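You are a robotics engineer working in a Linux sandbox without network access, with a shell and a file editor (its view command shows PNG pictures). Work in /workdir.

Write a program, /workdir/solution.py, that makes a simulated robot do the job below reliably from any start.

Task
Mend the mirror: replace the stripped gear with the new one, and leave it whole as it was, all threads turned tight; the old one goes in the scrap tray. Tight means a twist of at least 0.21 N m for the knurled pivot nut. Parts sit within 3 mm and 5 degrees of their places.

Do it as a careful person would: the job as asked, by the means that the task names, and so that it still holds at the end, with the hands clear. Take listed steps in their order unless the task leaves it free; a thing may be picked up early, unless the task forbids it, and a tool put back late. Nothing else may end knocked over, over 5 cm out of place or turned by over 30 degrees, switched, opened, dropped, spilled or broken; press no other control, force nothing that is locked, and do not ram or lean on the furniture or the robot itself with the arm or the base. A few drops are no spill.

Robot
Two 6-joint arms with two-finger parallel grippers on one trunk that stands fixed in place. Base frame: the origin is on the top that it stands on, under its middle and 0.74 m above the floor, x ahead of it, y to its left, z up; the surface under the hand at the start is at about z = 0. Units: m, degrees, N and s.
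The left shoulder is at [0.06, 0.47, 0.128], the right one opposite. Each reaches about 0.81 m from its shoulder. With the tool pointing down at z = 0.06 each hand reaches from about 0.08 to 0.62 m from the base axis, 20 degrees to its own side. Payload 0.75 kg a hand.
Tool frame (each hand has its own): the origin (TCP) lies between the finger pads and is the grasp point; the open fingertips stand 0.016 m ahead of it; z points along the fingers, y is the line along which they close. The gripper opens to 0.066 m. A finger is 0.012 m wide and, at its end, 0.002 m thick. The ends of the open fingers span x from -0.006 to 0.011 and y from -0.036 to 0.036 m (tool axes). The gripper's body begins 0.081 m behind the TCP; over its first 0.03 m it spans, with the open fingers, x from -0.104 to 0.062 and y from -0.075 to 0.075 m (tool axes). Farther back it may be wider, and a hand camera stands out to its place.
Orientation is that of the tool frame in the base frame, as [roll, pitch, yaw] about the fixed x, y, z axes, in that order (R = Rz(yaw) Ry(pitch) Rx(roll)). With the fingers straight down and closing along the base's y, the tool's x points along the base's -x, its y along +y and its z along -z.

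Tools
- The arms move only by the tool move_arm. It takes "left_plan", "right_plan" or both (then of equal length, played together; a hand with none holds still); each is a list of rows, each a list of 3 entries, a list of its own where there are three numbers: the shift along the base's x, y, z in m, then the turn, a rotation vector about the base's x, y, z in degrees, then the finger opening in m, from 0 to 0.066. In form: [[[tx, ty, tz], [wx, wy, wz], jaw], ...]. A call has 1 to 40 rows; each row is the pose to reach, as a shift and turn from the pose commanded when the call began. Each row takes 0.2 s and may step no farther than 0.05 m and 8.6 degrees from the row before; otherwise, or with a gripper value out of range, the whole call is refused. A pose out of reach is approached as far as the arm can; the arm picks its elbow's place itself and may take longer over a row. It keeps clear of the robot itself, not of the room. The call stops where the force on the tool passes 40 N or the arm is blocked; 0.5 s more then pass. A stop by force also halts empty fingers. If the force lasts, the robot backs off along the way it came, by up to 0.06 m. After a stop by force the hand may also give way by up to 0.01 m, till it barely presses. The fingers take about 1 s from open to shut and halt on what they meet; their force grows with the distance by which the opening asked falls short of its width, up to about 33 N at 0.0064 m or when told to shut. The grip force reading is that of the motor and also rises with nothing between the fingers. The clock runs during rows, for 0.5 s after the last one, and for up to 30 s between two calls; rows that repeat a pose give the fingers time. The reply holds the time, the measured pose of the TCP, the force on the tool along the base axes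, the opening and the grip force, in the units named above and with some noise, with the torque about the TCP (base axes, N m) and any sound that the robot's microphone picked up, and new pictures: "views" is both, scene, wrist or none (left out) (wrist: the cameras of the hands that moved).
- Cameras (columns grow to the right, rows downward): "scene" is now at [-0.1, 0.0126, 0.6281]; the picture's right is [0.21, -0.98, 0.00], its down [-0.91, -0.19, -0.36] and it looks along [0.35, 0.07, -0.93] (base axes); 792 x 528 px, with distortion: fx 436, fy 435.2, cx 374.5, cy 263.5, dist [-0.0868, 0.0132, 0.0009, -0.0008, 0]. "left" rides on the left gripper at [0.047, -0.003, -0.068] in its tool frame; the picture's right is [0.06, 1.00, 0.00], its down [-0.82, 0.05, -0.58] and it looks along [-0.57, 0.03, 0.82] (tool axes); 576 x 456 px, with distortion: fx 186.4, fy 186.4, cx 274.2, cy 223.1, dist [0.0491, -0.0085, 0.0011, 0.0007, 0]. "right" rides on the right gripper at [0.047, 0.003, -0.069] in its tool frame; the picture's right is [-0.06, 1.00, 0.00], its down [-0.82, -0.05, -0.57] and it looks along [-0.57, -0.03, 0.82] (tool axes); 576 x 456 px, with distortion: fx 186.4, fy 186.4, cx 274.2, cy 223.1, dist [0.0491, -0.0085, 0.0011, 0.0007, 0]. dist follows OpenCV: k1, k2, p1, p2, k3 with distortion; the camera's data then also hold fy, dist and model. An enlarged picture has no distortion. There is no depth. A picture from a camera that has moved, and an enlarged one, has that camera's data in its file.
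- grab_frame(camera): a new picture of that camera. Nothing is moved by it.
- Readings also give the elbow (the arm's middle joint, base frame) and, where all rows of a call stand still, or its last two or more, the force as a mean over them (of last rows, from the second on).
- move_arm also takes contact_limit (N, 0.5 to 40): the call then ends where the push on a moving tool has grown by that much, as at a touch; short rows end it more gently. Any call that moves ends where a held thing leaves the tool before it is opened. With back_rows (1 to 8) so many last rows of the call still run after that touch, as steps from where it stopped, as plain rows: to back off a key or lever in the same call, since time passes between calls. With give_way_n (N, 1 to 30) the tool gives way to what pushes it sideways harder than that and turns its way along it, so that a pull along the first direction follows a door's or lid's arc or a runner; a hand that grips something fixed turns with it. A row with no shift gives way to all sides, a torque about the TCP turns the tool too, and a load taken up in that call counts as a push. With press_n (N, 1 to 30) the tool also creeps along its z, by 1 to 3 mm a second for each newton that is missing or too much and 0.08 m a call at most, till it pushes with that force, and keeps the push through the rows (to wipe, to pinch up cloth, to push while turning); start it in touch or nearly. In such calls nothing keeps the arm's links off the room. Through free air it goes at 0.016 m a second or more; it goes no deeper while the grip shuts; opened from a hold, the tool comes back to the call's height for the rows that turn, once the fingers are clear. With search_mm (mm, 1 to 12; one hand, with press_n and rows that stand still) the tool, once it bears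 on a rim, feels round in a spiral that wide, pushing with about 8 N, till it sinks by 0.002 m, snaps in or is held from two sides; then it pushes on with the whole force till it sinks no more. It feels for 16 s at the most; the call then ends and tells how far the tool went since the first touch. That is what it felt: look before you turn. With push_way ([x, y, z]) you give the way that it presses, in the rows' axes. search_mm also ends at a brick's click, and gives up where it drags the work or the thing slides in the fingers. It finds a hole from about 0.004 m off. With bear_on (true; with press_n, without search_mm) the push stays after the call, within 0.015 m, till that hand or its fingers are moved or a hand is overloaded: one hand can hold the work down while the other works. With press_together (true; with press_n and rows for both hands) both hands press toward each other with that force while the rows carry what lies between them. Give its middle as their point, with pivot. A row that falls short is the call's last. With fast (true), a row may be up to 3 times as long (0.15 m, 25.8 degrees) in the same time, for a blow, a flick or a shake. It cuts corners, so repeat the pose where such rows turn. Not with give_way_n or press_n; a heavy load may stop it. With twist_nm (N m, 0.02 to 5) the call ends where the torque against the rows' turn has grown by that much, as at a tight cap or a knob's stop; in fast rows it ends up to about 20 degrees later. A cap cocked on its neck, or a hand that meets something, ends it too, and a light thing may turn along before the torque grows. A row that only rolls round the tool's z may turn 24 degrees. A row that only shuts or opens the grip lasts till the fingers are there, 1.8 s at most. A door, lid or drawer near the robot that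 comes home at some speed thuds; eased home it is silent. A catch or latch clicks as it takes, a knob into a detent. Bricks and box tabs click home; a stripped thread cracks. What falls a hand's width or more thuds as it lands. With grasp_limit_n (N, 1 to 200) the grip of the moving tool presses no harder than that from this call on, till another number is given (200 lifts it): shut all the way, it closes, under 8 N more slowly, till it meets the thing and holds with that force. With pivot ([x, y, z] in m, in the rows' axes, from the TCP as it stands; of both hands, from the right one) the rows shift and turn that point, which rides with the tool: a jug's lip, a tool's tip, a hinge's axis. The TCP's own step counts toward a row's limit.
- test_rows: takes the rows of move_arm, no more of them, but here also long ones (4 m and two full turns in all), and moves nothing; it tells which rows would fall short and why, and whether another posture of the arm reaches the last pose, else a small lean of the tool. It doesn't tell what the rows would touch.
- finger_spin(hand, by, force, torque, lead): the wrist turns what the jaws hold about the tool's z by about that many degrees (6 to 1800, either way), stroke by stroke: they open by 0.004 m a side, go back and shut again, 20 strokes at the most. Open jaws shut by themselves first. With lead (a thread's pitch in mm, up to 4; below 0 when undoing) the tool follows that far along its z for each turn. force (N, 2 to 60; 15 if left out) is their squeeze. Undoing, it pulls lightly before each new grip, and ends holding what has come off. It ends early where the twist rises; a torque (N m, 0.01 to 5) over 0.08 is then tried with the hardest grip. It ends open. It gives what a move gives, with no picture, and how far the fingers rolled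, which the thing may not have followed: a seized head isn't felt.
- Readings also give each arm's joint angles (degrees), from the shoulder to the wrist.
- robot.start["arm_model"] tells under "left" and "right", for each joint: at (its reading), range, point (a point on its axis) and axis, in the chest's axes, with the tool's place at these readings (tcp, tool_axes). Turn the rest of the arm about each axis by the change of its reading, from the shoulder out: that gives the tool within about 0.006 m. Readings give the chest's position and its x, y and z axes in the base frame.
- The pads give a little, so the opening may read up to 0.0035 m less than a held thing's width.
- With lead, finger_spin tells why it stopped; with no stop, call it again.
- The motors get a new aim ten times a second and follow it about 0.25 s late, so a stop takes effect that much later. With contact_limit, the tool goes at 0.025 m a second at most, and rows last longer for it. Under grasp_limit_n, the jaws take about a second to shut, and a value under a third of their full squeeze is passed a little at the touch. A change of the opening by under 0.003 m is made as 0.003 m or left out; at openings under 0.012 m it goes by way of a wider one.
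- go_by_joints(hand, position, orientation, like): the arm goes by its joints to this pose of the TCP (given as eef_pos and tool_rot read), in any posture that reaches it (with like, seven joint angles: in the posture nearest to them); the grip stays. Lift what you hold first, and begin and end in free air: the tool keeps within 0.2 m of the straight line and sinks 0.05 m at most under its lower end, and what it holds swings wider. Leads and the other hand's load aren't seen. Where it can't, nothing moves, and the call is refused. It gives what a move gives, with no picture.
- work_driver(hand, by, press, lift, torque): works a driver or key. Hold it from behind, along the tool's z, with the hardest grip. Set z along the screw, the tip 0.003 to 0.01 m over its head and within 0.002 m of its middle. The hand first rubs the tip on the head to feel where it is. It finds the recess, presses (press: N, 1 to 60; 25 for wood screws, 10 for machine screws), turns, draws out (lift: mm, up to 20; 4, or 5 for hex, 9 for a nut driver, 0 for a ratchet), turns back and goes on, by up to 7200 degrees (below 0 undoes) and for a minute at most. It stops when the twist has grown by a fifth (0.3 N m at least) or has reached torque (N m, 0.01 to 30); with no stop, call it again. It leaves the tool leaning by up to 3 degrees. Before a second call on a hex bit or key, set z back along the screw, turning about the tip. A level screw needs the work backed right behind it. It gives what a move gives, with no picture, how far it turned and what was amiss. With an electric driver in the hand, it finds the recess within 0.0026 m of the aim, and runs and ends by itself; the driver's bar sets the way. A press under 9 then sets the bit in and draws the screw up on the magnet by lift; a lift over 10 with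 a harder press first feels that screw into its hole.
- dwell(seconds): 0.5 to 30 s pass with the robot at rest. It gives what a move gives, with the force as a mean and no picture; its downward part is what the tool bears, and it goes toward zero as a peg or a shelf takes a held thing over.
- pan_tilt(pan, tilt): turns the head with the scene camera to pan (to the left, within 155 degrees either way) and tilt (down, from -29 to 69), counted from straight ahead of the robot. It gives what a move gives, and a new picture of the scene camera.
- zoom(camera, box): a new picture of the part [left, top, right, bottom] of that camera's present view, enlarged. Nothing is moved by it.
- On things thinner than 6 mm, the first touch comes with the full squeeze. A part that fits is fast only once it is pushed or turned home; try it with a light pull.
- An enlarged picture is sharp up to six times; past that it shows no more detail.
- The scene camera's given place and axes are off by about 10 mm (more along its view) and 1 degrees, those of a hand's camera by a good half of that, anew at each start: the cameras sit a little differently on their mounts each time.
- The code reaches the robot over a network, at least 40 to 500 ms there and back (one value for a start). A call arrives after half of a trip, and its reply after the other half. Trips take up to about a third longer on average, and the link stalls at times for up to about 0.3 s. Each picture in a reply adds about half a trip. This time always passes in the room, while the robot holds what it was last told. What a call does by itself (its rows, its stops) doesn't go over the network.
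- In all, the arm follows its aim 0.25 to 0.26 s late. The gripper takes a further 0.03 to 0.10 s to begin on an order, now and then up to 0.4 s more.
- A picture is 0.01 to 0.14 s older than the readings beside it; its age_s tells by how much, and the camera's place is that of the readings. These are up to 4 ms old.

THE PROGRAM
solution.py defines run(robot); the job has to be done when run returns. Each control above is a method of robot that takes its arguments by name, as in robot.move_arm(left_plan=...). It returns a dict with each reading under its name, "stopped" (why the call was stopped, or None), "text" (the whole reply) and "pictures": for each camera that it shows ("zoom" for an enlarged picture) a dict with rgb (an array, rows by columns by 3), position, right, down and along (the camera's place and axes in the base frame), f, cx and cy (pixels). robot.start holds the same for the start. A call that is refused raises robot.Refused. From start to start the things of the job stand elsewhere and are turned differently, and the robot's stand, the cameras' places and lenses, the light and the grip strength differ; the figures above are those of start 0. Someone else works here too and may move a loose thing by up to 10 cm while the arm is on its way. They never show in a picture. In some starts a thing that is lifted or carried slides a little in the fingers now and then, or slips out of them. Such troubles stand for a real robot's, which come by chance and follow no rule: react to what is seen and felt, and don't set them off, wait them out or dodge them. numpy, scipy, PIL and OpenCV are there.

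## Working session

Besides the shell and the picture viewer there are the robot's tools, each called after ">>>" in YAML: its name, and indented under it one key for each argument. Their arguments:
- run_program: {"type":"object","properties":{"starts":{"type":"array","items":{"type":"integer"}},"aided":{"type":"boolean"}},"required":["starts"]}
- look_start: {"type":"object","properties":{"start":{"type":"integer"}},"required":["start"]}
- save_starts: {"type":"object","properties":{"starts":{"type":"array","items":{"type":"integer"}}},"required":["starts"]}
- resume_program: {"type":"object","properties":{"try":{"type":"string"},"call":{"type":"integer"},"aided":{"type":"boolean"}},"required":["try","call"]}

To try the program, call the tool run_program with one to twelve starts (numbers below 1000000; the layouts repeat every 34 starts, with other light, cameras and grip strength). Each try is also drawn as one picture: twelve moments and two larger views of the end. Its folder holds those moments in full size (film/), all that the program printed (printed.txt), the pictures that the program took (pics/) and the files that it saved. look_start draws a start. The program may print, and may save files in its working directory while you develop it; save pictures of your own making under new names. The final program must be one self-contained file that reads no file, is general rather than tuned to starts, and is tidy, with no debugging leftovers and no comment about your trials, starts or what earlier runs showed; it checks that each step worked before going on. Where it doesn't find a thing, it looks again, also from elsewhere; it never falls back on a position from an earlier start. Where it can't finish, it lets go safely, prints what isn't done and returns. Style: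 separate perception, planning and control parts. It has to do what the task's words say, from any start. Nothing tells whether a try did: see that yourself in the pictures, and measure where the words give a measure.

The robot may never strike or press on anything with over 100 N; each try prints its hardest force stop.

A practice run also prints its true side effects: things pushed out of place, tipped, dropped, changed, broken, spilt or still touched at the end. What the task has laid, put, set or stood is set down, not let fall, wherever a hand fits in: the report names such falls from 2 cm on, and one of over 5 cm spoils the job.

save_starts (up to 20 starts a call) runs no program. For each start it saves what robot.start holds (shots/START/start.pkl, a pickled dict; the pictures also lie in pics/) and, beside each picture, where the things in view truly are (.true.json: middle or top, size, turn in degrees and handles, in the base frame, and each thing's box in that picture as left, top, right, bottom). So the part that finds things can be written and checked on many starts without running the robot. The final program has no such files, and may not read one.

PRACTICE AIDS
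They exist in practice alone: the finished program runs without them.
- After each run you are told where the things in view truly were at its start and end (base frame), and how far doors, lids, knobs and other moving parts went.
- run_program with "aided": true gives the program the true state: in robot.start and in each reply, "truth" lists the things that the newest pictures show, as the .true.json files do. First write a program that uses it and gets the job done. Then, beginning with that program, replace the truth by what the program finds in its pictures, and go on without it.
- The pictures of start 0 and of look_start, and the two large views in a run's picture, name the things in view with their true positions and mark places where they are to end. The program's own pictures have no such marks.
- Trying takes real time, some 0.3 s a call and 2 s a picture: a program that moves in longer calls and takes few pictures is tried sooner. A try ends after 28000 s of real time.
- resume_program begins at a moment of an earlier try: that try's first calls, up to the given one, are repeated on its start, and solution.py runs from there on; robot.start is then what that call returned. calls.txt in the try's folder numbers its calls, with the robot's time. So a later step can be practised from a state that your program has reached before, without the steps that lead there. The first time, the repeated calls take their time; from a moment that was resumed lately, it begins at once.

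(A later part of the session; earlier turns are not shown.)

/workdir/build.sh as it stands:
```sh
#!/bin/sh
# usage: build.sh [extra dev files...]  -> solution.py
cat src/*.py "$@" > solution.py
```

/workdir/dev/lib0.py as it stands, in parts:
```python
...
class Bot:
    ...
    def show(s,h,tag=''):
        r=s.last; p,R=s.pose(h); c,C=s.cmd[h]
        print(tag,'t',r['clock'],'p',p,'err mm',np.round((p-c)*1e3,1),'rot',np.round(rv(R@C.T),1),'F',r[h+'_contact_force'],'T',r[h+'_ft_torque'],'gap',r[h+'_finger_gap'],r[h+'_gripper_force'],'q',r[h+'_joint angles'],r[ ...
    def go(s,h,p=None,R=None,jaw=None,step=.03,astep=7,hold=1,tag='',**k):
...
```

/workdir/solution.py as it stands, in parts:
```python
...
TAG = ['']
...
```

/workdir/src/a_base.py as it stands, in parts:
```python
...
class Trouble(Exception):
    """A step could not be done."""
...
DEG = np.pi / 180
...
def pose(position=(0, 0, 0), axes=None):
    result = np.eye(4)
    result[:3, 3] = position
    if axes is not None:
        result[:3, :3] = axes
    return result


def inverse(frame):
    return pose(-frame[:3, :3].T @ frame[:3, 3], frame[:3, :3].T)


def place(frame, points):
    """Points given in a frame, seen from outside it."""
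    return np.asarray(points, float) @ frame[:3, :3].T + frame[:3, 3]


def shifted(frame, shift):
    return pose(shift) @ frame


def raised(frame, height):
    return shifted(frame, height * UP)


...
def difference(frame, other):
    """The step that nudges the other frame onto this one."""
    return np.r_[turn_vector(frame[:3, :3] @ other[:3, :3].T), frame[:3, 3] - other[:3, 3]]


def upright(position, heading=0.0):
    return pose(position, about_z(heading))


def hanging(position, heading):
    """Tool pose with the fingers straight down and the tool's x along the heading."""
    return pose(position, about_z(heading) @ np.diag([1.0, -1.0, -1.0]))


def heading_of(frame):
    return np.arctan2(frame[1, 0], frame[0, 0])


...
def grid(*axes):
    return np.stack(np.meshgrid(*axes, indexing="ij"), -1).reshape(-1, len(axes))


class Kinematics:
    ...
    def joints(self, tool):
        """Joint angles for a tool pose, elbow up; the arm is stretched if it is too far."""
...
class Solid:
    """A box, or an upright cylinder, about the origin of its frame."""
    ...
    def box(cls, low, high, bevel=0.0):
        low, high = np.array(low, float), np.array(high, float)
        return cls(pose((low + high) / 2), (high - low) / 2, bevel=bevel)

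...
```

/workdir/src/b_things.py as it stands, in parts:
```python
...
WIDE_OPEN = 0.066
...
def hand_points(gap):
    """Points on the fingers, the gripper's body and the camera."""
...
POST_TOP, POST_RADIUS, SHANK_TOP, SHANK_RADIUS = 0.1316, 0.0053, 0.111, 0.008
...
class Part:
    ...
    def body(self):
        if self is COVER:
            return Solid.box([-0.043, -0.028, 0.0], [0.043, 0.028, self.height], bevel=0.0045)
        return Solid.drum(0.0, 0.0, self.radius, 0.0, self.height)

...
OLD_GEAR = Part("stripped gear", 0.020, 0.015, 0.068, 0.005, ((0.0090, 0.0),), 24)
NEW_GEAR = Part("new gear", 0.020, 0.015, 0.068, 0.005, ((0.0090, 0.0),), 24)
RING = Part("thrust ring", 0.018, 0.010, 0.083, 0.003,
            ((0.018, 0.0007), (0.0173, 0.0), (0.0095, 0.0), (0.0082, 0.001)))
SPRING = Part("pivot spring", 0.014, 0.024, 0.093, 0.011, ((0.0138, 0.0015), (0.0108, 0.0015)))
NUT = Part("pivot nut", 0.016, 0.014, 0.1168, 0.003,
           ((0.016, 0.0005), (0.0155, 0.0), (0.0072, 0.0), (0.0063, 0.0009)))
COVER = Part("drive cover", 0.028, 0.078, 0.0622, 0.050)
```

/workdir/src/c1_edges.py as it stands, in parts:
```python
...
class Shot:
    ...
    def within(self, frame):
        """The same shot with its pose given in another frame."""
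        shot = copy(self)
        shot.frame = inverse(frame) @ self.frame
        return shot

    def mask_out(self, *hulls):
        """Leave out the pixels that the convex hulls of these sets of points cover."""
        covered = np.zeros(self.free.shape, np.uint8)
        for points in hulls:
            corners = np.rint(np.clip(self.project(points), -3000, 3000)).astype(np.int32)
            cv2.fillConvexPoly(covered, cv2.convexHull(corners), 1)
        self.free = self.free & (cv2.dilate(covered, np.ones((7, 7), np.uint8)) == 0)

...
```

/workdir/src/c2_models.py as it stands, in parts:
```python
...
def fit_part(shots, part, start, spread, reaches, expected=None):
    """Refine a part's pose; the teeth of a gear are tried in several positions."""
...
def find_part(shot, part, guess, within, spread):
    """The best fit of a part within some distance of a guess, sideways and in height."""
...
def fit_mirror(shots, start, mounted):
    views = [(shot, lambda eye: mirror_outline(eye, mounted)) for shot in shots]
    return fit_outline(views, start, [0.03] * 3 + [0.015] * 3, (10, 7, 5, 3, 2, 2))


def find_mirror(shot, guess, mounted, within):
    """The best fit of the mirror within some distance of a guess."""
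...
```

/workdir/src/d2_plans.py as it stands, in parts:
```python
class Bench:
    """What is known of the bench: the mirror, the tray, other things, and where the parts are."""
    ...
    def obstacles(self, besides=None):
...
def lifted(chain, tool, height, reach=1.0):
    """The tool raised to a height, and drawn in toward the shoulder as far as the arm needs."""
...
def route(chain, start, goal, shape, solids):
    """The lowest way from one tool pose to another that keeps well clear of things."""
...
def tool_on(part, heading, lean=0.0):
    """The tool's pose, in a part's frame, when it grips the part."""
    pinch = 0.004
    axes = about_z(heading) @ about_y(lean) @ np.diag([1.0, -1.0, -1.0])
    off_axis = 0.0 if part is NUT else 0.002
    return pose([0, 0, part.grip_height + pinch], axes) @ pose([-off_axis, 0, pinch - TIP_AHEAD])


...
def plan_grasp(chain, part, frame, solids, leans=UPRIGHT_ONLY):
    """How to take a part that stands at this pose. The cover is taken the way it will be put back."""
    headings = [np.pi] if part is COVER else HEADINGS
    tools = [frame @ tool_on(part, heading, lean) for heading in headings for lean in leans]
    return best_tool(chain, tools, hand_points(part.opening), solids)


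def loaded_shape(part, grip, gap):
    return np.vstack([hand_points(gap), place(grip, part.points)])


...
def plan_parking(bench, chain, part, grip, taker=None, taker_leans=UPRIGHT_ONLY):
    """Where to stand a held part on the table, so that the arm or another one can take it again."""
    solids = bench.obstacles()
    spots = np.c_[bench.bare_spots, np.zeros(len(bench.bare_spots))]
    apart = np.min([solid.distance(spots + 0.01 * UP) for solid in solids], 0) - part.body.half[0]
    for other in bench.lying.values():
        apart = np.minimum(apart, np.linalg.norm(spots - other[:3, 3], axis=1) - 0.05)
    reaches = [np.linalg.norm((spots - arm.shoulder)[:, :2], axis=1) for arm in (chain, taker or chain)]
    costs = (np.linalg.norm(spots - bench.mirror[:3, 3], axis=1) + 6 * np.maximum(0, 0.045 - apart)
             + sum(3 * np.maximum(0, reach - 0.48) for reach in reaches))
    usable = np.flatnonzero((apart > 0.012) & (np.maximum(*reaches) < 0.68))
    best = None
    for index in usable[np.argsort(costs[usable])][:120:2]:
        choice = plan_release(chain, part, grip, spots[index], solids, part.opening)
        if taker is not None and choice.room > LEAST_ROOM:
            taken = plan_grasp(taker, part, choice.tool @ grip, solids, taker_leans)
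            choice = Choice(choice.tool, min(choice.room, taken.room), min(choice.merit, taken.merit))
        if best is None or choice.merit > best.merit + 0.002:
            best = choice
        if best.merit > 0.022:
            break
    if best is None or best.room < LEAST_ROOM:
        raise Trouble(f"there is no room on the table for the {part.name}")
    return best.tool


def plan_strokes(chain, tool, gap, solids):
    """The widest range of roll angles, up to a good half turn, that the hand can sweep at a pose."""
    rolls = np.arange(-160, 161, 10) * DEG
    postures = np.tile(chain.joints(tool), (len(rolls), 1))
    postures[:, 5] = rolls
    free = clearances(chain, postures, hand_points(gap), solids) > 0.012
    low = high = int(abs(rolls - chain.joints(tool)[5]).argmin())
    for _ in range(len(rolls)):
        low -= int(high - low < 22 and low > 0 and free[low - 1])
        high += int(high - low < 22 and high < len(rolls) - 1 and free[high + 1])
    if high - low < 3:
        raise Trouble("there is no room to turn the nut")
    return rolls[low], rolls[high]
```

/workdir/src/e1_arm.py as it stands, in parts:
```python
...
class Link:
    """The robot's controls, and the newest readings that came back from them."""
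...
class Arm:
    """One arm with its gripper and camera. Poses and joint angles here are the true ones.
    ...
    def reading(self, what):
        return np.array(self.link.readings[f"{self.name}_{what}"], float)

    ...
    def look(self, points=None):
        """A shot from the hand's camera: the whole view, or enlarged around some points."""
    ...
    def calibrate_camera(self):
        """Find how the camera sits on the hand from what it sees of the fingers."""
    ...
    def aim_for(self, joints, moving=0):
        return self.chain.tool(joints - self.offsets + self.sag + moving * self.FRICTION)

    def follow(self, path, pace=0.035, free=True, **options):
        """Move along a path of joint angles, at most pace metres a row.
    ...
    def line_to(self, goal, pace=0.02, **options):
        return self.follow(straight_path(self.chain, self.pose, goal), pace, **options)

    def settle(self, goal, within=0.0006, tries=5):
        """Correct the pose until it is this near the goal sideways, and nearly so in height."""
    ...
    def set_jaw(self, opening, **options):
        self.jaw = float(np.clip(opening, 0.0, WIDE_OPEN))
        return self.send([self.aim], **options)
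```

```bash
cd /workdir && cat > src/e2_hand.py <<'E'


class Slipped(Trouble):
    """The fingers do not hold the part that they should."""


class Hand(Arm):
    """An arm at work on the bench. grip is the pose of its load in the tool's frame."""

    GRIP_FORCE = 25

    def __init__(self, link, name, bench):
        super().__init__(link, name)
        self.bench = bench
        self.load, self.grip = None, None

    # ---- Moving

    def send(self, aims, **options):
        stopped = super().send(aims, **options)
        if self.load is not None and not self.spans(self.load):
            raise Slipped(f"the {self.load.name} is not in the fingers")
        return stopped

    def travel(self, goal):
        shape = hand_points(self.jaw) if self.load is None else loaded_shape(self.load, self.grip, self.gap)
        path = route(self.chain, self.pose, goal, shape, self.bench.obstacles())
        stopped = self.follow(path)
        if stopped:
            raise Trouble(f"the {self.name} arm was stopped: {stopped}")

    def rest(self):
        self.travel(hanging(self.chain.shoulder + [0.2, 0.0, 0.14], np.pi))

    def rise(self, height, pace=0.012):
        self.line_to(lifted(self.chain, self.pose, self.pose[2, 3] + height), pace)

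    def lower_to(self, goal, beyond=0.0, pace=0.006):
        """Go down toward a pose, aiming some way beyond it; returns how far above it the tool ends."""
        self.line_to(raised(goal, -beyond), pace, free=False)
        return self.pose[2, 3] - goal[2, 3]

    def lower_until_resting(self, goal, unsure=0.012):
        """Go down in short steps until the load bears on something near the goal."""
        height = self.lower_to(raised(goal, 0.002)) + 0.002
        for beyond in np.arange(0.001, unsure + 0.006, 0.003):
            height, before = self.lower_to(goal, beyond), height
            if before - height < 0.001 and height + beyond > 0.002:
                return height
        raise Trouble(f"the {self.load.name} found nothing to rest on")

    def relax(self):
        """Stop pushing."""
        self.send([self.aim_for(self.joints)])

    def roll_to(self, roll, step=22 * DEG, **options):
        """Turn about the tool's own axis to this angle of the last joint."""
        angle = roll - self.offsets[5] - self.chain.joints(self.aim)[5]
        shares = np.linspace(0, 1, 2 + int(abs(angle) / step))[1:]
        return self.send([self.aim @ upright([0, 0, 0], share * angle) for share in shares], **options)

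    # ---- Holding

    def spans(self, part):
        return -0.0055 < self.gap - 2 * part.radius < 0.0012

    def close_on(self, part, frame, force=GRIP_FORCE):
        """Shut the fingers on a part that stands at this pose."""
        self.set_jaw(0.0, grasp_limit_n=force)
        if not self.spans(part):
            self.set_jaw(part.opening)
            raise Trouble(f"the fingers missed the {part.name}")
        self.load, self.grip = part, inverse(self.pose) @ frame
        self.grip[1, 3] = 0.0

    def let_go(self, opening=None):
        """Open the fingers; returns the pose at which the load stays."""
        part, frame = self.load, self.pose @ self.grip
        self.load = None
        self.set_jaw(opening or part.opening)
        return frame

    # ---- Seeing

    def see(self, frame, half_width, height):
        """An enlarged shot of the space over a pose."""
        return self.look(place(frame, grid([-half_width, half_width], [-half_width, half_width], [0, height])))

    def see_load(self):
        """Measure how the load sits in the fingers."""
        part = self.load
        shot = self.look(place(self.pose @ self.grip, 1.2 * part.points)).within(self.pose)
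        fit = fit_part([shot], part, self.grip, [0.012, 0.03, 0.05, 0.003, 0.0005, 0.003], (12, 8, 6, 4, 3, 2))
        note("load", part.name, fit, self.grip)
        if fit.support > 0.55:
            self.grip = fit.frame
        return fit.support > 0.55

    def level_by(self, seen):
        """Work out the joints' offsets from the mirror as just seen, which truly stands level."""
        read, in_tool = self.joints - self.offsets, inverse(self.pose) @ seen
        doubt = np.array([0.1 * DEG, 0.1 * DEG, 1.2 * DEG, 0.01, 0.01, 0.0005])

        def misses(offsets):
            frame = self.chain.tool(read + offsets) @ in_tool
            return np.r_[difference(frame, self.bench.mirror) / doubt, offsets / (1.2 * DEG)]

        self.offsets = least_squares(misses, self.offsets).x
        return self.pose @ in_tool
E
cat > src/f_job.py <<'E'


# ======================================================================================
# The job
# ======================================================================================

THREAD_PITCH = 0.00175
NUT_FREE = 0.127


class Repair:
    """The steps of the repair. fitter is the arm that works at the post."""

    def __init__(self, robot):
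        self.link, self.bench = Link(robot), Bench()
        self.hands = [Hand(self.link, name, self.bench) for name in ("left", "right")]
        self.fitter = None

    # ---- Finding the post

    def over_post(self, height, aside=0.0):
        return self.bench.mirror @ hanging([aside, 0, height], np.pi)

    def shot_of_mirror(self):
        hand = self.fitter
        shot = hand.look(place(self.bench.mirror, grid([-0.10, 0.10], [-0.065, 0.065], [0.01, 0.09])))
        if hand.load is not None:
            shot.mask_out(place(hand.pose @ hand.grip, hand.load.points))
        return shot

    def find_post(self):
        hand, bench = self.fitter, self.bench
        hand.travel(lifted(hand.chain, self.over_post(0.0), 0.28))
        shot = hand.look(place(bench.mirror, grid([-0.135, 0.12], [-0.08, 0.08], [0.0, 0.11])))
        fit = find_mirror(shot, bench.mirror, bench.mounted, 0.05)
        note("find post", "", fit, bench.mirror)
        if fit.support < 0.55:
            raise Trouble("the hand's camera does not find the mirror")
        bench.mirror = hand.level_by(fit.frame)

    def sight_post(self, close=True):
        """Refine the mirror's pose from where the hand is."""
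        hand, bench = self.fitter, self.bench
        shots = [self.shot_of_mirror()]
        if close:
            shots.append(hand.see(raised(bench.mirror, 0.07), 0.028, 0.062))
            if hand.load is not None:
                shots[1].mask_out(place(hand.pose @ hand.grip, hand.load.points))
        fit = fit_mirror(shots, bench.mirror, bench.mounted)
        note("sight post", "", fit, bench.mirror)
        if fit.support < 0.5:
            raise Trouble("the hand's camera has lost the mirror")
        bench.mirror = fit.frame
        return shots

    # ---- Taking parts off

    def grip_mounted(self, part):
        hand, bench = self.fitter, self.bench
        hand.jaw = part.opening
        hand.travel(self.over_post(0.21 if part is COVER else 0.18))
        shots = self.sight_post(part is not COVER)
        bench.mirror = hand.level_by(bench.mirror)
        frame = bench.mirror @ part.mounted
        note("mounted", part.name, fit_part(shots[-1:], part, frame, [0.01] * 3 + [0.002] * 3, (8, 5, 3, 2)), frame)
        tool = frame @ tool_on(part, np.pi)
        hand.line_to(raised(tool, part.height - part.grip_height + 0.006), 0.015)
        hand.line_to(tool, 0.01)
        hand.settle(tool, 0.0008, 2)
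        return frame

    def lift_off(self, part):
        hand = self.fitter
        bottom = (hand.pose @ hand.grip)[2, 3]
        hand.rise((0.10 if part is COVER else 0.0) + POST_TOP + 0.012 - max(bottom, 0.14 if part is COVER else 0), 0.008)
        self.bench.mounted.remove(part)

    def take_off(self, part):
        hand = self.fitter
        frame = self.grip_mounted(part)
        if part is NUT:
            self.unscrew()
        else:
            hand.close_on(part, frame)
        hand.see_load()
        hand.rise(POST_TOP + 0.014 - (hand.pose @ hand.grip)[2, 3], 0.008)
        self.bench.mounted.remove(part)
        hand.see_load()

    def nut_at(self, height, roll=None):
        """The nut's pose at a height on the post, and the tool's pose for it at its present roll."""
        frame = self.bench.mirror @ pose([0, 0, height])
        return frame, frame @ tool_on(NUT, heading_of(inverse(frame) @ self.fitter.pose))

    def comes_up(self):
        """Whether the held nut follows a light pull."""
        hand = self.fitter
        start = hand.pose
        hand.line_to(raised(start, 0.006), 0.003, free=False)
        risen = hand.pose[2, 3] - start[2, 3]
        note("pull", risen)
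        if risen < 0.0035:
            hand.relax()
        return risen >= 0.0035

    def unscrew(self):
        hand = self.fitter
        low, high = plan_strokes(hand.chain, hand.pose, NUT.opening, self.bench.obstacles(NUT))
        turns, height = 0.0, NUT.seat
        while turns < 12:
            hand.roll_to(high)
            frame, tool = self.nut_at(height)
            hand.settle(tool, 0.0008, 2)
            hand.close_on(NUT, frame, 200 if turns == 0 else hand.GRIP_FORCE)
            hand.roll_to(low)
            turns += (high - low) / (2 * np.pi)
            height = min(NUT_FREE, NUT.seat + turns * THREAD_PITCH)
            hand.grip = inverse(hand.pose) @ self.nut_at(height)[0]
            note("stroke", turns, hand.reading("ft_torque"), hand.pose[:3, 3] - tool[:3, 3])
            if turns > 4.5 and self.comes_up():
                return
            hand.let_go(0.042)
        raise Trouble("the nut does not come off")

    # ---- Parts on the table

    def set_down(self, hand, tool):
        part = hand.load
        hand.travel(raised(tool, 0.02))
        hand.settle(raised(tool, 0.012), 0.002, 1)
        note("rest", hand.lower_until_resting(tool))
        hand.relax()
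        self.bench.lying[part] = hand.let_go()
        hand.rise(part.height + 0.015)

    def park(self, hand, taker=None, leans=UPRIGHT_ONLY):
        self.set_down(hand, plan_parking(self.bench, hand.chain, hand.load, hand.grip, taker and taker.chain, leans))

    def pick_up(self, hand, part, leans=UPRIGHT_ONLY):
        bench = self.bench
        hand.jaw = part.opening
        tool = plan_grasp(hand.chain, part, bench.lying[part], bench.obstacles(part), leans).tool
        hand.travel(lifted(hand.chain, tool, tool[2, 3] + 0.09))
        shot = hand.see(bench.lying[part], part.body.half[0] + 0.03, part.height)
        fit = find_part(shot, part, bench.lying[part], (0.025, 0.008), [0.02, 0.02, 0.1, 0.02, 0.02, 0.008])
        note("find", part.name, fit, bench.lying[part])
        if fit.support < 0.55:
            raise Trouble(f"the {part.name} is not where it was")
        tool = shifted(tool, fit.frame[:3, 3] - bench.lying[part][:3, 3])
        bench.lying[part] = upright(fit.frame[:3, 3], heading_of(fit.frame))
        if part is COVER:
            tool = bench.lying[part] @ tool_on(part, np.pi)
        hand.line_to(raised(tool, part.height - part.grip_height + 0.012))
        shot = hand.see(bench.lying[part], part.body.half[0] + 0.005, part.height)
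        fit = fit_part([shot], part, bench.lying[part], [0.02, 0.02, 0.1, 0.004, 0.004, 0.004], (12, 8, 6, 4, 3, 2))
        note("near", part.name, fit, bench.lying[part])
        if fit.support < 0.55:
            raise Trouble(f"the {part.name} is not where it was")
        tool = shifted(tool, fit.frame[:3, 3] - bench.lying[part][:3, 3])
        frame = upright(fit.frame[:3, 3], heading_of(fit.frame))
        hand.line_to(tool, 0.008)
        hand.settle(tool, 0.0008, 2)
        hand.close_on(part, frame)
        del bench.lying[part]
        hand.rise(0.025)
        hand.see_load()

    # ---- Putting parts on

    def tool_for(self, height):
        """The tool's pose that puts its load on the post's axis at a height."""
        hand = self.fitter
        if hand.load is COVER:
            return self.bench.mirror @ raised(COVER.mounted, height - COVER.seat) @ inverse(hand.grip)
        heading = np.pi - heading_of(inverse(hand.grip))
        return self.bench.mirror @ upright([0, 0, height], heading) @ inverse(hand.grip)

    def bring_over_post(self):
        hand = self.fitter
        hand.travel(shifted(self.tool_for(POST_TOP + 0.014), 0.03 * self.bench.mirror[:3, 0]))
        hand.see_load()
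        self.sight_post()
        hand.line_to(self.tool_for(POST_TOP + 0.010), 0.012)
        hand.settle(self.tool_for(POST_TOP + 0.004), 0.0005, 4)
        note("over", difference(hand.pose, self.tool_for(POST_TOP + 0.004)))

    def put_on(self, part):
        hand = self.fitter
        self.bring_over_post()
        for height in (POST_TOP - 0.006, SHANK_TOP - 0.006, part.seat - 0.004):
            note("down", height, hand.lower_to(self.tool_for(height)), difference(hand.pose, self.tool_for(height)))
        hand.relax()
        hand.let_go()
        self.bench.mounted.append(part)
        hand.line_to(self.over_post(0.18), 0.015)
        shots = self.sight_post()
        frame = self.bench.mirror @ part.mounted
        note("mounted", part.name, fit_part(shots[-1:], part, frame, [0.01] * 3 + [0.002] * 3, (8, 5, 3, 2)), frame)
E
cat > dev/rec.py <<'E'


# ---------------- dev recording ----------------
import pickle as _pk, base64 as _b64
np.set_printoptions(precision=4, suppress=True, linewidth=200)
LOG = []; NOTE = []; STATES = {}; TAG = ['']; BASE = [0]
_call = Link.call
def _logged(self, control, **a):
    r = _call(self, control, **a)
    LOG.append((control, a, {k: v for k, v in r.items() if k not in ('pictures', 'text')}, list(r.get('pictures', {}) or {})))
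    if r.get('stopped'): print('   [%d] stop: %s' % (len(LOG) + BASE[0], str(r['stopped'])[:150]))
    if r.get('sound'): print('   [%d] sound: %s' % (len(LOG) + BASE[0], r['sound']))
    return r
Link.call = _logged
_look = Arm.look
def _looked(self, *a, **k):
    s = _look(self, *a, **k); s.call = len(LOG)
    NOTE.append(dict(call=len(LOG), arm=self.name, frame=s.frame.copy(), mount=self.mount.copy(), given=self.given_mount.copy(), gap=self.gap, offsets=self.offsets.copy(), tag=TAG[0], truth=self.link.readings.get('truth'),
        load=self.load and self.load.name, grip=None if self.load is None else self.grip.copy(), mirror=self.bench.mirror, mounted=[p.name for p in self.bench.mounted], lying={p.name: f for p, f in self.bench.lying.items()}))
    return s
Arm.look = _looked
def dump(): _pk.dump((LOG, NOTE), open('log.pkl', 'wb')); _pk.dump(STATES, open('states.pkl', 'wb'))
def fmt(d): return '%s deg %s mm' % (np.degrees(d[:3]).round(1), (d[3:] * 1e3).round(1))
def truth(link, name):
    for r in [link.robot.start] + [l[2] for l in LOG][::-1][:0]:
        pass
    for r in [l[2] for l in LOG][::-1] + [link.robot.start]:
        for t in r.get('truth') or []:
            if t['name'].endswith(name): return t
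def note(*a):
    out = []; a = list(a)
    while a:
        x = a.pop(0)
        if isinstance(x, Fit): out.append('%.2f/%d' % (x.support, x.seen)); out.append(fmt(difference(x.frame, a.pop(0))) if a else '')
        elif isinstance(x, np.ndarray) and x.shape == (6,): out.append(fmt(x))
        elif isinstance(x, float): out.append('%.4f' % x)
        else: out.append(str(x))
    print('[%d]' % (len(LOG) + BASE[0]), *out)
_PARTS = {p.name: p for p in (OLD_GEAR, NEW_GEAR, RING, SPRING, NUT, COVER)}
def mark(job, tag):
    b = job.bench; TAG[0] = tag; print('==', tag, 'call', len(LOG) + BASE[0], 't', job.link.readings['clock'])
    STATES[len(LOG) + BASE[0]] = _pk.dumps(dict(fitter=job.fitter.name, mirror=b.mirror, tray=b.tray, clutter=[(s.frame, s.half, s.round, s.bevel) for s in b.clutter], spots=b.bare_spots.astype(np.float16),
        mounted=[p.name for p in b.mounted], lying={p.name: f for p, f in b.lying.items()},
        hands=[dict(aim=h.aim, jaw=h.jaw, offsets=h.offsets, sag=h.sag, mount=h.mount, grip=h.grip, load=h.load and h.load.name) for h in job.hands]))
def restore(job, call, text):
    d = _pk.loads(_b64.b64decode(text)); b = job.bench; BASE[0] = call
    b.mirror, b.tray, b.clutter, b.bare_spots = d['mirror'], d['tray'], [Solid(*s) for s in d['clutter']], d['spots'].astype(float)
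    b.mounted = [_PARTS[n] for n in d['mounted']]; b.lying = {_PARTS[n]: f for n, f in d['lying'].items()}
    for h, s in zip(job.hands, d['hands']):
        h.__dict__.update(s); h.load = s['load'] and _PARTS[s['load']]
        if h.name == d['fitter']: job.fitter = h
def stub_survey(job):
    b, link = job.bench, job.link; cov = truth(link, 'cover'); yaw = cov['yaw'] * DEG
    b.mirror = upright(np.r_[cov['centre'][:2], 0], yaw) @ pose([-.015, 0, 0])
    t = truth(link, 'scrap'); b.tray = upright(np.r_[t['top'][:2], 0], t['yaw'] * DEG)
    t = truth(link, 'new gear'); b.lying[NEW_GEAR] = upright(np.r_[t['centre'][:2], 0])
    far = .30 if yaw < 0 else .27
    if yaw < 0: b.clutter.append(Solid.box([.40, -.15, 0], [.6, .3, .27]))
    b.bare_spots = grid(np.arange(-.04, far + .001, .02), np.arange(-.5, .51, .02))
    job.fitter = job.hands[0 if yaw < 0 else 1]
E
cat > dev/state.py <<'E'
import sys,pickle,base64
run,call=sys.argv[1],int(sys.argv[2]); S=pickle.load(open(f'/workdir/runs/{run}/states.pkl','rb'))
open('/workdir/dev/st.py','w').write('RESUME = (%d, %r)\n'%(call,base64.b64encode(S[call]).decode()))
E
cat > dev/x3.py <<'E'
def run(robot):
    job = Repair(robot)
    try:
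        stub_survey(job); h = job.fitter; other = [x for x in job.hands if x is not h][0]
        print(h.calibrate_camera()); job.find_post(); print(np.degrees(h.offsets))
        for part in (COVER, NUT, SPRING, RING, OLD_GEAR):
            mark(job, 'off ' + part.name); job.take_off(part)
            job.park(h, *((other, ANY_LEAN) if part is OLD_GEAR else ())); print(job.bench.lying[part][:3, 3])
        for part in (NEW_GEAR, RING, SPRING):
            mark(job, 'pick ' + part.name); job.pick_up(h, part)
            mark(job, 'on ' + part.name); job.put_on(part)
        mark(job, 'pick nut'); job.pick_up(h, NUT); mark(job, 'on nut')
    finally:
        dump()
E
./build.sh dev/rec.py dev/x3.py && python3 -c "import solution"
```

```text
(no output)
```

>>> run_program:
  starts: [0]
  aided: true

```text
start 0: the program crashed; ended at 39 s after 30 calls; force stops 0; side effects: none; picture: runs/015_start0/film.png
truly, at the start (base frame, m): new gear middle [0.078, 0.246, 0.008], turned -74.0 degrees; drive cover middle [0.135, 0.085, 0.101], turned -90.0 degrees; scrap top [0.227, -0.158, 0.004], turned -59.0 degrees; paint tin middle [0.645, 0.62, 0.03], turned -84.0 degrees; parts box middle [0.635, -0.43, 0.035], turned -85.0 degrees
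truly, at the end (base frame, m): new gear middle [0.078, 0.246, 0.008], turned -74.0 degrees; thrust ring middle [0.135, 0.1, 0.088], turned -90.0 degrees; pivot spring middle [0.135, 0.1, 0.105], turned -90.0 degrees; knurled pivot nut middle [0.135, 0.1, 0.124], turned -90.0 degrees; drive cover middle [0.296, 0.099, 0.039], turned -91.0 degrees; stripped gear middle [0.135, 0.1, 0.076], turned -90.0 degrees; scrap top [0.227, -0.158, 0.004], turned -59.0 degrees; scrap tray middle [0.227, -0.158, 0.014], turned -59.0 degrees; leaflet middle [0.467, -0.024, 0.133], turned -82.0 degrees; parts box middle [0.635, -0.43, 0.035], turned -85.0 degrees
True
[7] find post  0.85/260 [1.5 1.1 1.5] deg [-1.4 17.4 -2. ] mm
[-0.7598  0.0169 -0.4533  0.7803 -1.2301  0.4311]
== off drive cover call 7 t 6.3
[9] sight post  0.74/236 [0.1 0.  0.1] deg [ 0.4 -0.8  0.2] mm
[9] mounted drive cover 0.89/192 [ 0.5 -0.  -0.4] deg [-1.6 -0.4 -0.2] mm
[15] load drive cover 0.89/97 [-0.4  0.7  0. ] deg [-0.2  0.3 -0.9] mm
[17] load drive cover 0.95/96 [ 0.1 -0.6 -0.1] deg [-0.4  0.2 -0.2] mm
[21] rest 0.0014
[0.3009 0.0996 0.0014]
== off pivot nut call 24 t 32.3
[27] sight post  0.83/562 [ 0.3  0.1 -0.1] deg [-0.1 -0.8  2.1] mm
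[27] mounted pivot nut 0.55/197 [ 0.5 -0.3 -0. ] deg [-0.7  0.   0.4] mm
Traceback (most recent call last):
  File "solution.py", line 1414, in run
    mark(job, 'off ' + part.name); job.take_off(part)
                                   ~~~~~~~~~~~~^^^^^^
  File "solution.py", line 1231, in take_off
    self.unscrew()
    ~~~~~~~~~~~~^^
  File "solution.py", line 1257, in unscrew
    low, high = plan_strokes(hand.chain, hand.pose, NUT.opening, self.bench.obstacles(NUT))
                ~~~~~~~~~~~~^^^^^^^^^^^^^^^^^^^^^^^^^^^^^^^^^^^^^^^^^^^^^^^^^^^^^^^^^^^^^^^
  File "solution.py", line 891, in plan_strokes
    raise Trouble("there is no room to turn the nut")
<run_path>.Trouble: there is no room to turn the nut
```

```bash
cd /workdir && python3 - <<'E'
p='src/d2_plans.py'; s=open(p).read()
s=s.replace("def plan_strokes(chain, tool, gap, solids):","def plan_strokes(chain, tool, solids):").replace("postures, hand_points(gap), solids) > 0.012","postures, hand_points(WIDE_OPEN), solids) > 0.012")
s=s.replace("sum(3 * np.maximum(0, reach - 0.48) for reach in reaches))","sum(np.maximum(0, reach - 0.3) + 2 * np.maximum(0, reach - 0.52) for reach in reaches))")
open(p,'w').write(s)
p='src/f_job.py'; s=open(p).read()
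s=s.replace("hand.pose, NUT.opening, self.bench","hand.pose, self.bench")
open(p,'w').write(s)
E
./build.sh dev/rec.py dev/x3.py
```

```text
(no output)
```

>>> run_program:
  starts: [0]
  aided: true

```text
start 0: the program ran to its end; ended at 409 s after 279 calls; force stops 1, the hardest at 42 N; side effects: dm nut is still touched; picture: runs/016_start0/film.png
truly, at the start (base frame, m): new gear middle [0.078, 0.246, 0.008], turned -74.0 degrees; drive cover middle [0.135, 0.085, 0.101], turned -90.0 degrees; scrap top [0.227, -0.158, 0.004], turned -59.0 degrees; paint tin middle [0.645, 0.62, 0.03], turned -84.0 degrees; parts box middle [0.635, -0.43, 0.035], turned -85.0 degrees
truly, at the end (base frame, m): new gear middle [0.135, 0.1, 0.076], turned -104.0 degrees; thrust ring middle [0.135, 0.1, 0.088], turned -89.0 degrees; pivot spring middle [0.134, 0.101, 0.105], turned -89.0 degrees; knurled pivot nut middle [0.23, 0.259, 0.03], turned -102.0 degrees; drive cover middle [-0.026, 0.177, 0.039], turned -106.0 degrees; stripped gear middle [0.273, 0.076, 0.008], turned -67.0 degrees; scrap top [0.227, -0.158, 0.004], turned -59.0 degrees; leaflet middle [0.467, -0.024, 0.133], turned -82.0 degrees; scrap tray middle [0.227, -0.158, 0.014], turned -59.0 degrees; parts box middle [0.635, -0.43, 0.035], turned -85.0 degrees
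4.7] deg [-0.2  0.3 -0. ] mm
== on new gear call 201 t 307.4
[203] load new gear 0.94/126 [-0.2 -0.1 -0.2] deg [-0.1 -0.2  0. ] mm
[205] sight post  0.80/505 [ 0.2 -0.2  0.1] deg [-0.6 -0.5 -1.2] mm
[210] over [ 0.2  0.2 -0.1] deg [ 0.2  1.3 -0.7] mm
[211] down 0.1256 0.0034 [-0.6 -0.4 -0.2] deg [ 1.1 -1.3  3.4] mm
[212] down 0.1050 0.0074 [-0.5 -0.4 -0.1] deg [ 1.  -1.6  7.4] mm
[213] down 0.0640 0.0065 [-0.5 -0.6  0. ] deg [ 1.4 -0.6  6.5] mm
[218] sight post  0.81/600 [-0.2  0.2 -0. ] deg [0.2 0.3 1.1] mm
[218] mounted new gear 0.81/144 [-0.  -0.2  6. ] deg [-0.   0.6  1.5] mm
== pick thrust ring call 218 t 328.4
[220] find thrust ring 0.87/190 [-0.1 -0.3 -0. ] deg [0.6 1.8 1.6] mm
[222] near thrust ring 0.73/189 [ 0.1 -0.3  0. ] deg [-0.2 -1.2 -0.7] mm
[227] load thrust ring 0.73/166 [-0.3  0.2  0. ] deg [-0.7  0.1  0.7] mm
== on thrust ring call 227 t 341.5
[229] load thrust ring 0.73/166 [-0.1 -0.   0. ] deg [-0.   0.1 -0. ] mm
[231] sight post  0.78/498 [ 0.1 -0.   0. ] deg [-0.3 -0.6 -0.1] mm
[236] over [-0.   0.1  0.1] deg [-0.6 -0.2 -0.3] mm
[237] down 0.1256 0.0020 [-0.3  0.1 -0.2] deg [0.5 0.8 2. ] mm
[238] down 0.1050 0.0041 [-0.6 -0.  -0.2] deg [0.5 0.7 4.1] mm
[239] down 0.0790 0.0042 [-0.7 -0.2 -0.1] deg [ 0.9 -0.3  4.2] mm
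[244] sight post  0.80/600 [-0.1 -0.  -0. ] deg [ 0.5  0.1 -0.1] mm
[244] mounted thrust ring 0.68/189 [-0.4 -0.1  0. ] deg [-0.3  0.2  0.9] mm
== pick pivot spring call 244 t 361.5
[246] find pivot spring 0.94/149 [ 0.8 -0.3  0.1] deg [-1.9  1.8  8.1] mm
[248] near pivot spring 0.68/149 [-0.1 -1.4 -0.1] deg [ 1.5 -1.  -1. ] mm
[252] load pivot spring 0.58/126 [-0.2 -1.1  0. ] deg [-1.3  0.1  1. ] mm
== on pivot spring call 252 t 374.4
[254] load pivot spring 0.57/126 [-0.1 -0.1 -0. ] deg [0.1 0.2 0.1] mm
[256] sight post  0.79/540 [ 0.2 -0.2 -0. ] deg [-0.3  0.2 -0.1] mm
[261] over [-0.1  0.1  0. ] deg [-0.2  0.3  0.7] mm
[262] down 0.1256 0.0006 [-0.1 -0.  -0. ] deg [-0.1 -0.4  0.6] mm
[263] down 0.1050 0.0017 [-0.2 -0.   0. ] deg [-0.1 -0.7  1.7] mm
[264] down 0.0890 0.0015 [-0.3 -0.1 -0. ] deg [ 0.1 -0.8  1.5] mm
[269] sight post  0.80/596 [-0.2  0.2  0. ] deg [0.6 0.2 0.2] mm
[269] mounted pivot spring 0.54/149 [-0.5  0.1  0. ] deg [ 0.  -0.4 -1. ] mm
== pick nut call 269 t 395.1
[271] find pivot nut 0.84/196 [ 1.  -0.8  0.5] deg [-0.7  2.   0.4] mm
[273] near pivot nut 0.68/197 [-0.1  0.   0. ] deg [ 0.9 -0.8 -0.6] mm
[279] load pivot nut 0.67/158 [ 0.2  0.8 -0.1] deg [-0.3 -0.1  0.1] mm
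== on nut call 279 t 408.8
```

```bash
cd /workdir && head -c 6500 runs/016_start0/printed.txt
```

```text
True
[7] find post  0.86/260 [1.5 1.1 1.5] deg [-1.3 17.5 -1.9] mm
[-0.7685  0.0209 -0.4471  0.7623 -1.2821  0.4456]
== off drive cover call 7 t 6.4
[9] sight post  0.74/238 [ 0.1  0.1 -0.1] deg [ 0.  -0.8 -0. ] mm
[9] mounted drive cover 0.90/192 [ 0.5 -0.2 -0.2] deg [-1.4 -0.4 -0.1] mm
[15] load drive cover 0.89/96 [-0.3  0.7 -0.2] deg [-0.2  0.3 -1. ] mm
[17] load drive cover 0.95/96 [ 0.  -0.4 -0.1] deg [-0.6  0.1 -0.1] mm
[22] rest 0.0005
[-0.0192  0.1778  0.0006]
== off pivot nut call 25 t 33.9
[28] sight post  0.78/561 [ 0.3 -0.1  0.1] deg [ 0.3 -0.9  2. ] mm
[28] mounted pivot nut 0.54/195 [-0.1 -0.2 -0. ] deg [-0.6 -0.3 -0.1] mm
[35] stroke 0.6111 [ 0.06  0.02 -0.02] [ 0.0007 -0.0005  0.0022]
[41] stroke 1.2222 [-0.12  0.03 -0.03] [ 0.0013  0.     -0.0007]
[47] stroke 1.8333 [-0.04  0.08 -0.01] [0.0012 0.     0.0003]
[51] stroke 2.4444 [-0.04  0.26 -0.03] [0.0016 0.0002 0.0006]
[56] stroke 3.0556 [-0.18  0.09 -0.03] [ 0.0006 -0.0003 -0.0002]
[61] stroke 3.6667 [-0.34  0.02 -0.03] [ 0.0003 -0.0002  0.001 ]
[66] stroke 4.2778 [-0.04  0.1  -0.03] [ 0.0008 -0.0003  0.    ]
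[71] stroke 4.8889 [0.13 0.15 0.  ] [ 0.0004 -0.0001  0.0014]
[72] pull 0.0001
[79] stroke 5.5000 [-0.07  0.11 -0.01] [0.0009 0.0002 0.0014]
[80] pull 0.0018
[86] stroke 6.1111 [-0.13  0.02 -0.01] [ 0.0005 -0.0001  0.0011]
[87] pull 0.0021
[94] stroke 6.7222 [-0.33  0.05  0.07] [0.0011 0.0004 0.0006]
[95] pull 0.0021
[102] stroke 7.3333 [-0.18  0.08 -0.02] [ 0.0013 -0.      0.0008]
[103] pull 0.0028
[109] stroke 7.9444 [-0.32  0.    0.03] [0.0003 0.0002 0.0014]
[110] pull 0.0015
[117] stroke 8.5556 [-0.26 -0.02  0.02] [ 0.0004  0.0001 -0.0005]
[118] pull 0.0029
[125] stroke 9.1667 [-0.3   0.02  0.02] [0.0009 0.0004 0.0003]
[126] pull 0.0037
[127] load pivot nut 0.34/163 [ 0.6  3.9 -1.1] deg [ 0.5 -0.1  0. ] mm
[129] load pivot nut 0.63/160 [-0.2 -1.3  0.1] deg [-0.6  0.  -1.6] mm
[133] rest 0.0025
[0.239  0.2582 0.0025]
== off pivot spring call 136 t 211.0
[139] sight post  0.79/596 [0. 0. 0.] deg [-0.   0.4  0.2] mm
[139] mounted pivot spring 0.77/150 [-1.2 -0.   0. ] deg [-0.5 -1.1 -1.3] mm
[145] load pivot spring 0.61/121 [-0.6 -2.9 -0.5] deg [-2.   0.1  0.9] mm
[147] load pivot spring 0.64/121 [ 0.3 -0.9  0.3] deg [-0.5 -0.3 -0.4] mm
   [155] stop: stopped in row 1 (left hand): the force on the tool passed its limit at 42 N (the readings are from after the stop); the commanded pose is now the mea
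[155] rest -0.0076
[ 0.1609  0.2989 -0.0075]
== off thrust ring call 158 t 241.1
[161] sight post  0.80/610 [-0. -0. -0.] deg [ 0.2 -0.5 -0. ] mm
[161] mounted thrust ring 0.72/191 [-0.6  0.2  0. ] deg [-0.4 -0.1  0.4] mm
[166] load thrust ring 0.55/167 [ 0.2 -0.7  0. ] deg [-0.8  0.  -0.2] mm
[168] load thrust ring 0.71/167 [-0.1  0.1 -0. ] deg [ 0.2 -0.1 -0.1] mm
[172] rest 0.0014
[-0.0402  0.3015  0.0014]
== off stripped gear call 175 t 266.9
[178] sight post  0.78/599 [ 0.1  0.1 -0. ] deg [-0.1  0.8  0.4] mm
[178] mounted stripped gear 0.66/144 [-0.   0.1  4.9] deg [-0.8  0.1  1.6] mm
[184] load stripped gear 0.36/124 [-0.   0.3 -6.5] deg [-0.9 -0.  -1.2] mm
[186] load stripped gear 0.79/128 [ 0.1 -0.  -5.6] deg [-1.3  0.3 -0.6] mm
[190] rest 0.0030
[0.2812 0.0787 0.003 ]
== pick new gear call 193 t 294.7
[195] find new gear 0.92/144 [ 0.3 -0.   7.4] deg [7.1 3.6 2.9] mm
[197] near new gear 0.95/144 [0.9 0.1 0.1] deg [ 0.3 -1.3 -0.1] mm
[201] load new gear 0.95/127 [ -0.4   0.8 -14.7] deg [-0.2  0.3 -0. ] mm
== on new gear call 201 t 307.4
[203] load new gear 0.94/126 [-0.2 -0.1 -0.2] deg [-0.1 -0.2  0. ] mm
[205] sight post  0.80/505 [ 0.2 -0.2  0.1] deg [-0.6 -0.5 -1.2] mm
[210] over [ 0.2  0.2 -0.1] deg [ 0.2  1.3 -0.7] mm
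[211] down 0.1256 0.0034 [-0.6 -0.4 -0.2] deg [ 1.1 -1.3  3.4] mm
[212] down 0.1050 0.0074 [-0.5 -0.4 -0.1] deg [ 1.  -1.6  7.4] mm
[213] down 0.0640 0.0065 [-0.5 -0.6  0. ] deg [ 1.4 -0.6  6.5] mm
[218] sight post  0.81/600 [-0.2  0.2 -0. ] deg [0.2 0.3 1.1] mm
[218] mounted new gear 0.81/144 [-0.  -0.2  6. ] deg [-0.   0.6  1.5] mm
== pick thrust ring call 218 t 328.4
[220] find thrust ring 0.87/190 [-0.1 -0.3 -0. ] deg [0.6 1.8 1.6] mm
[222] near thrust ring 0.73/189 [ 0.1 -0.3  0. ] deg [-0.2 -1.2 -0.7] mm
[227] load thrust ring 0.73/166 [-0.3  0.2  0. ] deg [-0.7  0.1  0.7] mm
== on thrust ring call 227 t 341.5
[229] load thrust ring 0.73/166 [-0.1 -0.   0. ] deg [-0.   0.1 -0. ] mm
[231] sight post  0.78/498 [ 0.1 -0.   0. ] deg [-0.3 -0.6 -0.1] mm
[236] over [-0.   0.1  0.1] deg [-0.6 -0.2 -0.3] mm
[237] down 0.1256 0.0020 [-0.3  0.1 -0.2] deg [0.5 0.8 2. ] mm
[238] down 0.1050 0.0041 [-0.6 -0.  -0.2] deg [0.5 0.7 4.1] mm
[239] down 0.0790 0.0042 [-0.7 -0.2 -0.1] deg [ 0.9 -0.3  4.2] mm
[244] sight post  0.80/600 [-0.1 -0.  -0. ] deg [ 0.5  0.1 -0.1] mm
[244] mounted thrust ring 0.68/189 [-0.4 -0.1  0. ] deg [-0.3  0.2  0.9] mm
== pick pivot spring call 244 t 361.5
[246] find pivot spring 0.94/149 [ 0.8 -0.3  0.1] deg [-1.9  1.8  8.1] mm
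[248] near pivot spring 0.68/149 [-0.1 -1.4 -0.1] deg [ 1.5 -1.  -1. ] mm
[252] load pivot spring 0.58/126 [-0.2 -1.1  0. ] deg [-1.3  0.1  1. ] mm
== on pivot spring call 252 t 374.4
[254] load pivot spring 0.57/126 [-0.1 -0.1 -0. ] deg [0.1 0.2 0.1] mm
[256] sight post  0.79/540 [ 0.2 -0.2 -0. ] deg [-0.3  0.2 -0.1] mm
[261] over [-0.1  0.1  0. ] deg [-0.2  0.3  0.7] mm
[262] down 0.1256 0.0006 [-0.1 -0.  -0. ] deg [-0.1 -0.4  0.6] mm
[263] down 0.1050 0.0017 [-0.2 -0.   0. ] deg [-0.1 -0.7  1.7] mm
[264] down 0.0890 0.0015 [-0.3 -0.1 -0. ] deg [ 0.1 -0.8  1.5] mm
[269] sight post  0.80/596 [-0.2  0.2  0. ] deg [0.6 0.2 0.2] mm
[269] mounted pivot spring 0.54/149 [-0.5  0.1  0. ] deg [ 0.  -0.4 -1. ] mm
== pick nut call 269 t 395.1
[271] find pivot nut 0.84/196 [ 1.  -0.8  0.5] deg [-0.7  2.   0.4] mm
[273] near pivot nut 0.68/197 [-0.1  0.   0. ] deg [ 0.9 -0.8 -0.6] mm
[279] load pivot nut 0.67/158 [ 0.2  0.8 -0.1] deg [-0.3 -0.1  0.1] mm
== on nut call 279 t 408.8
```

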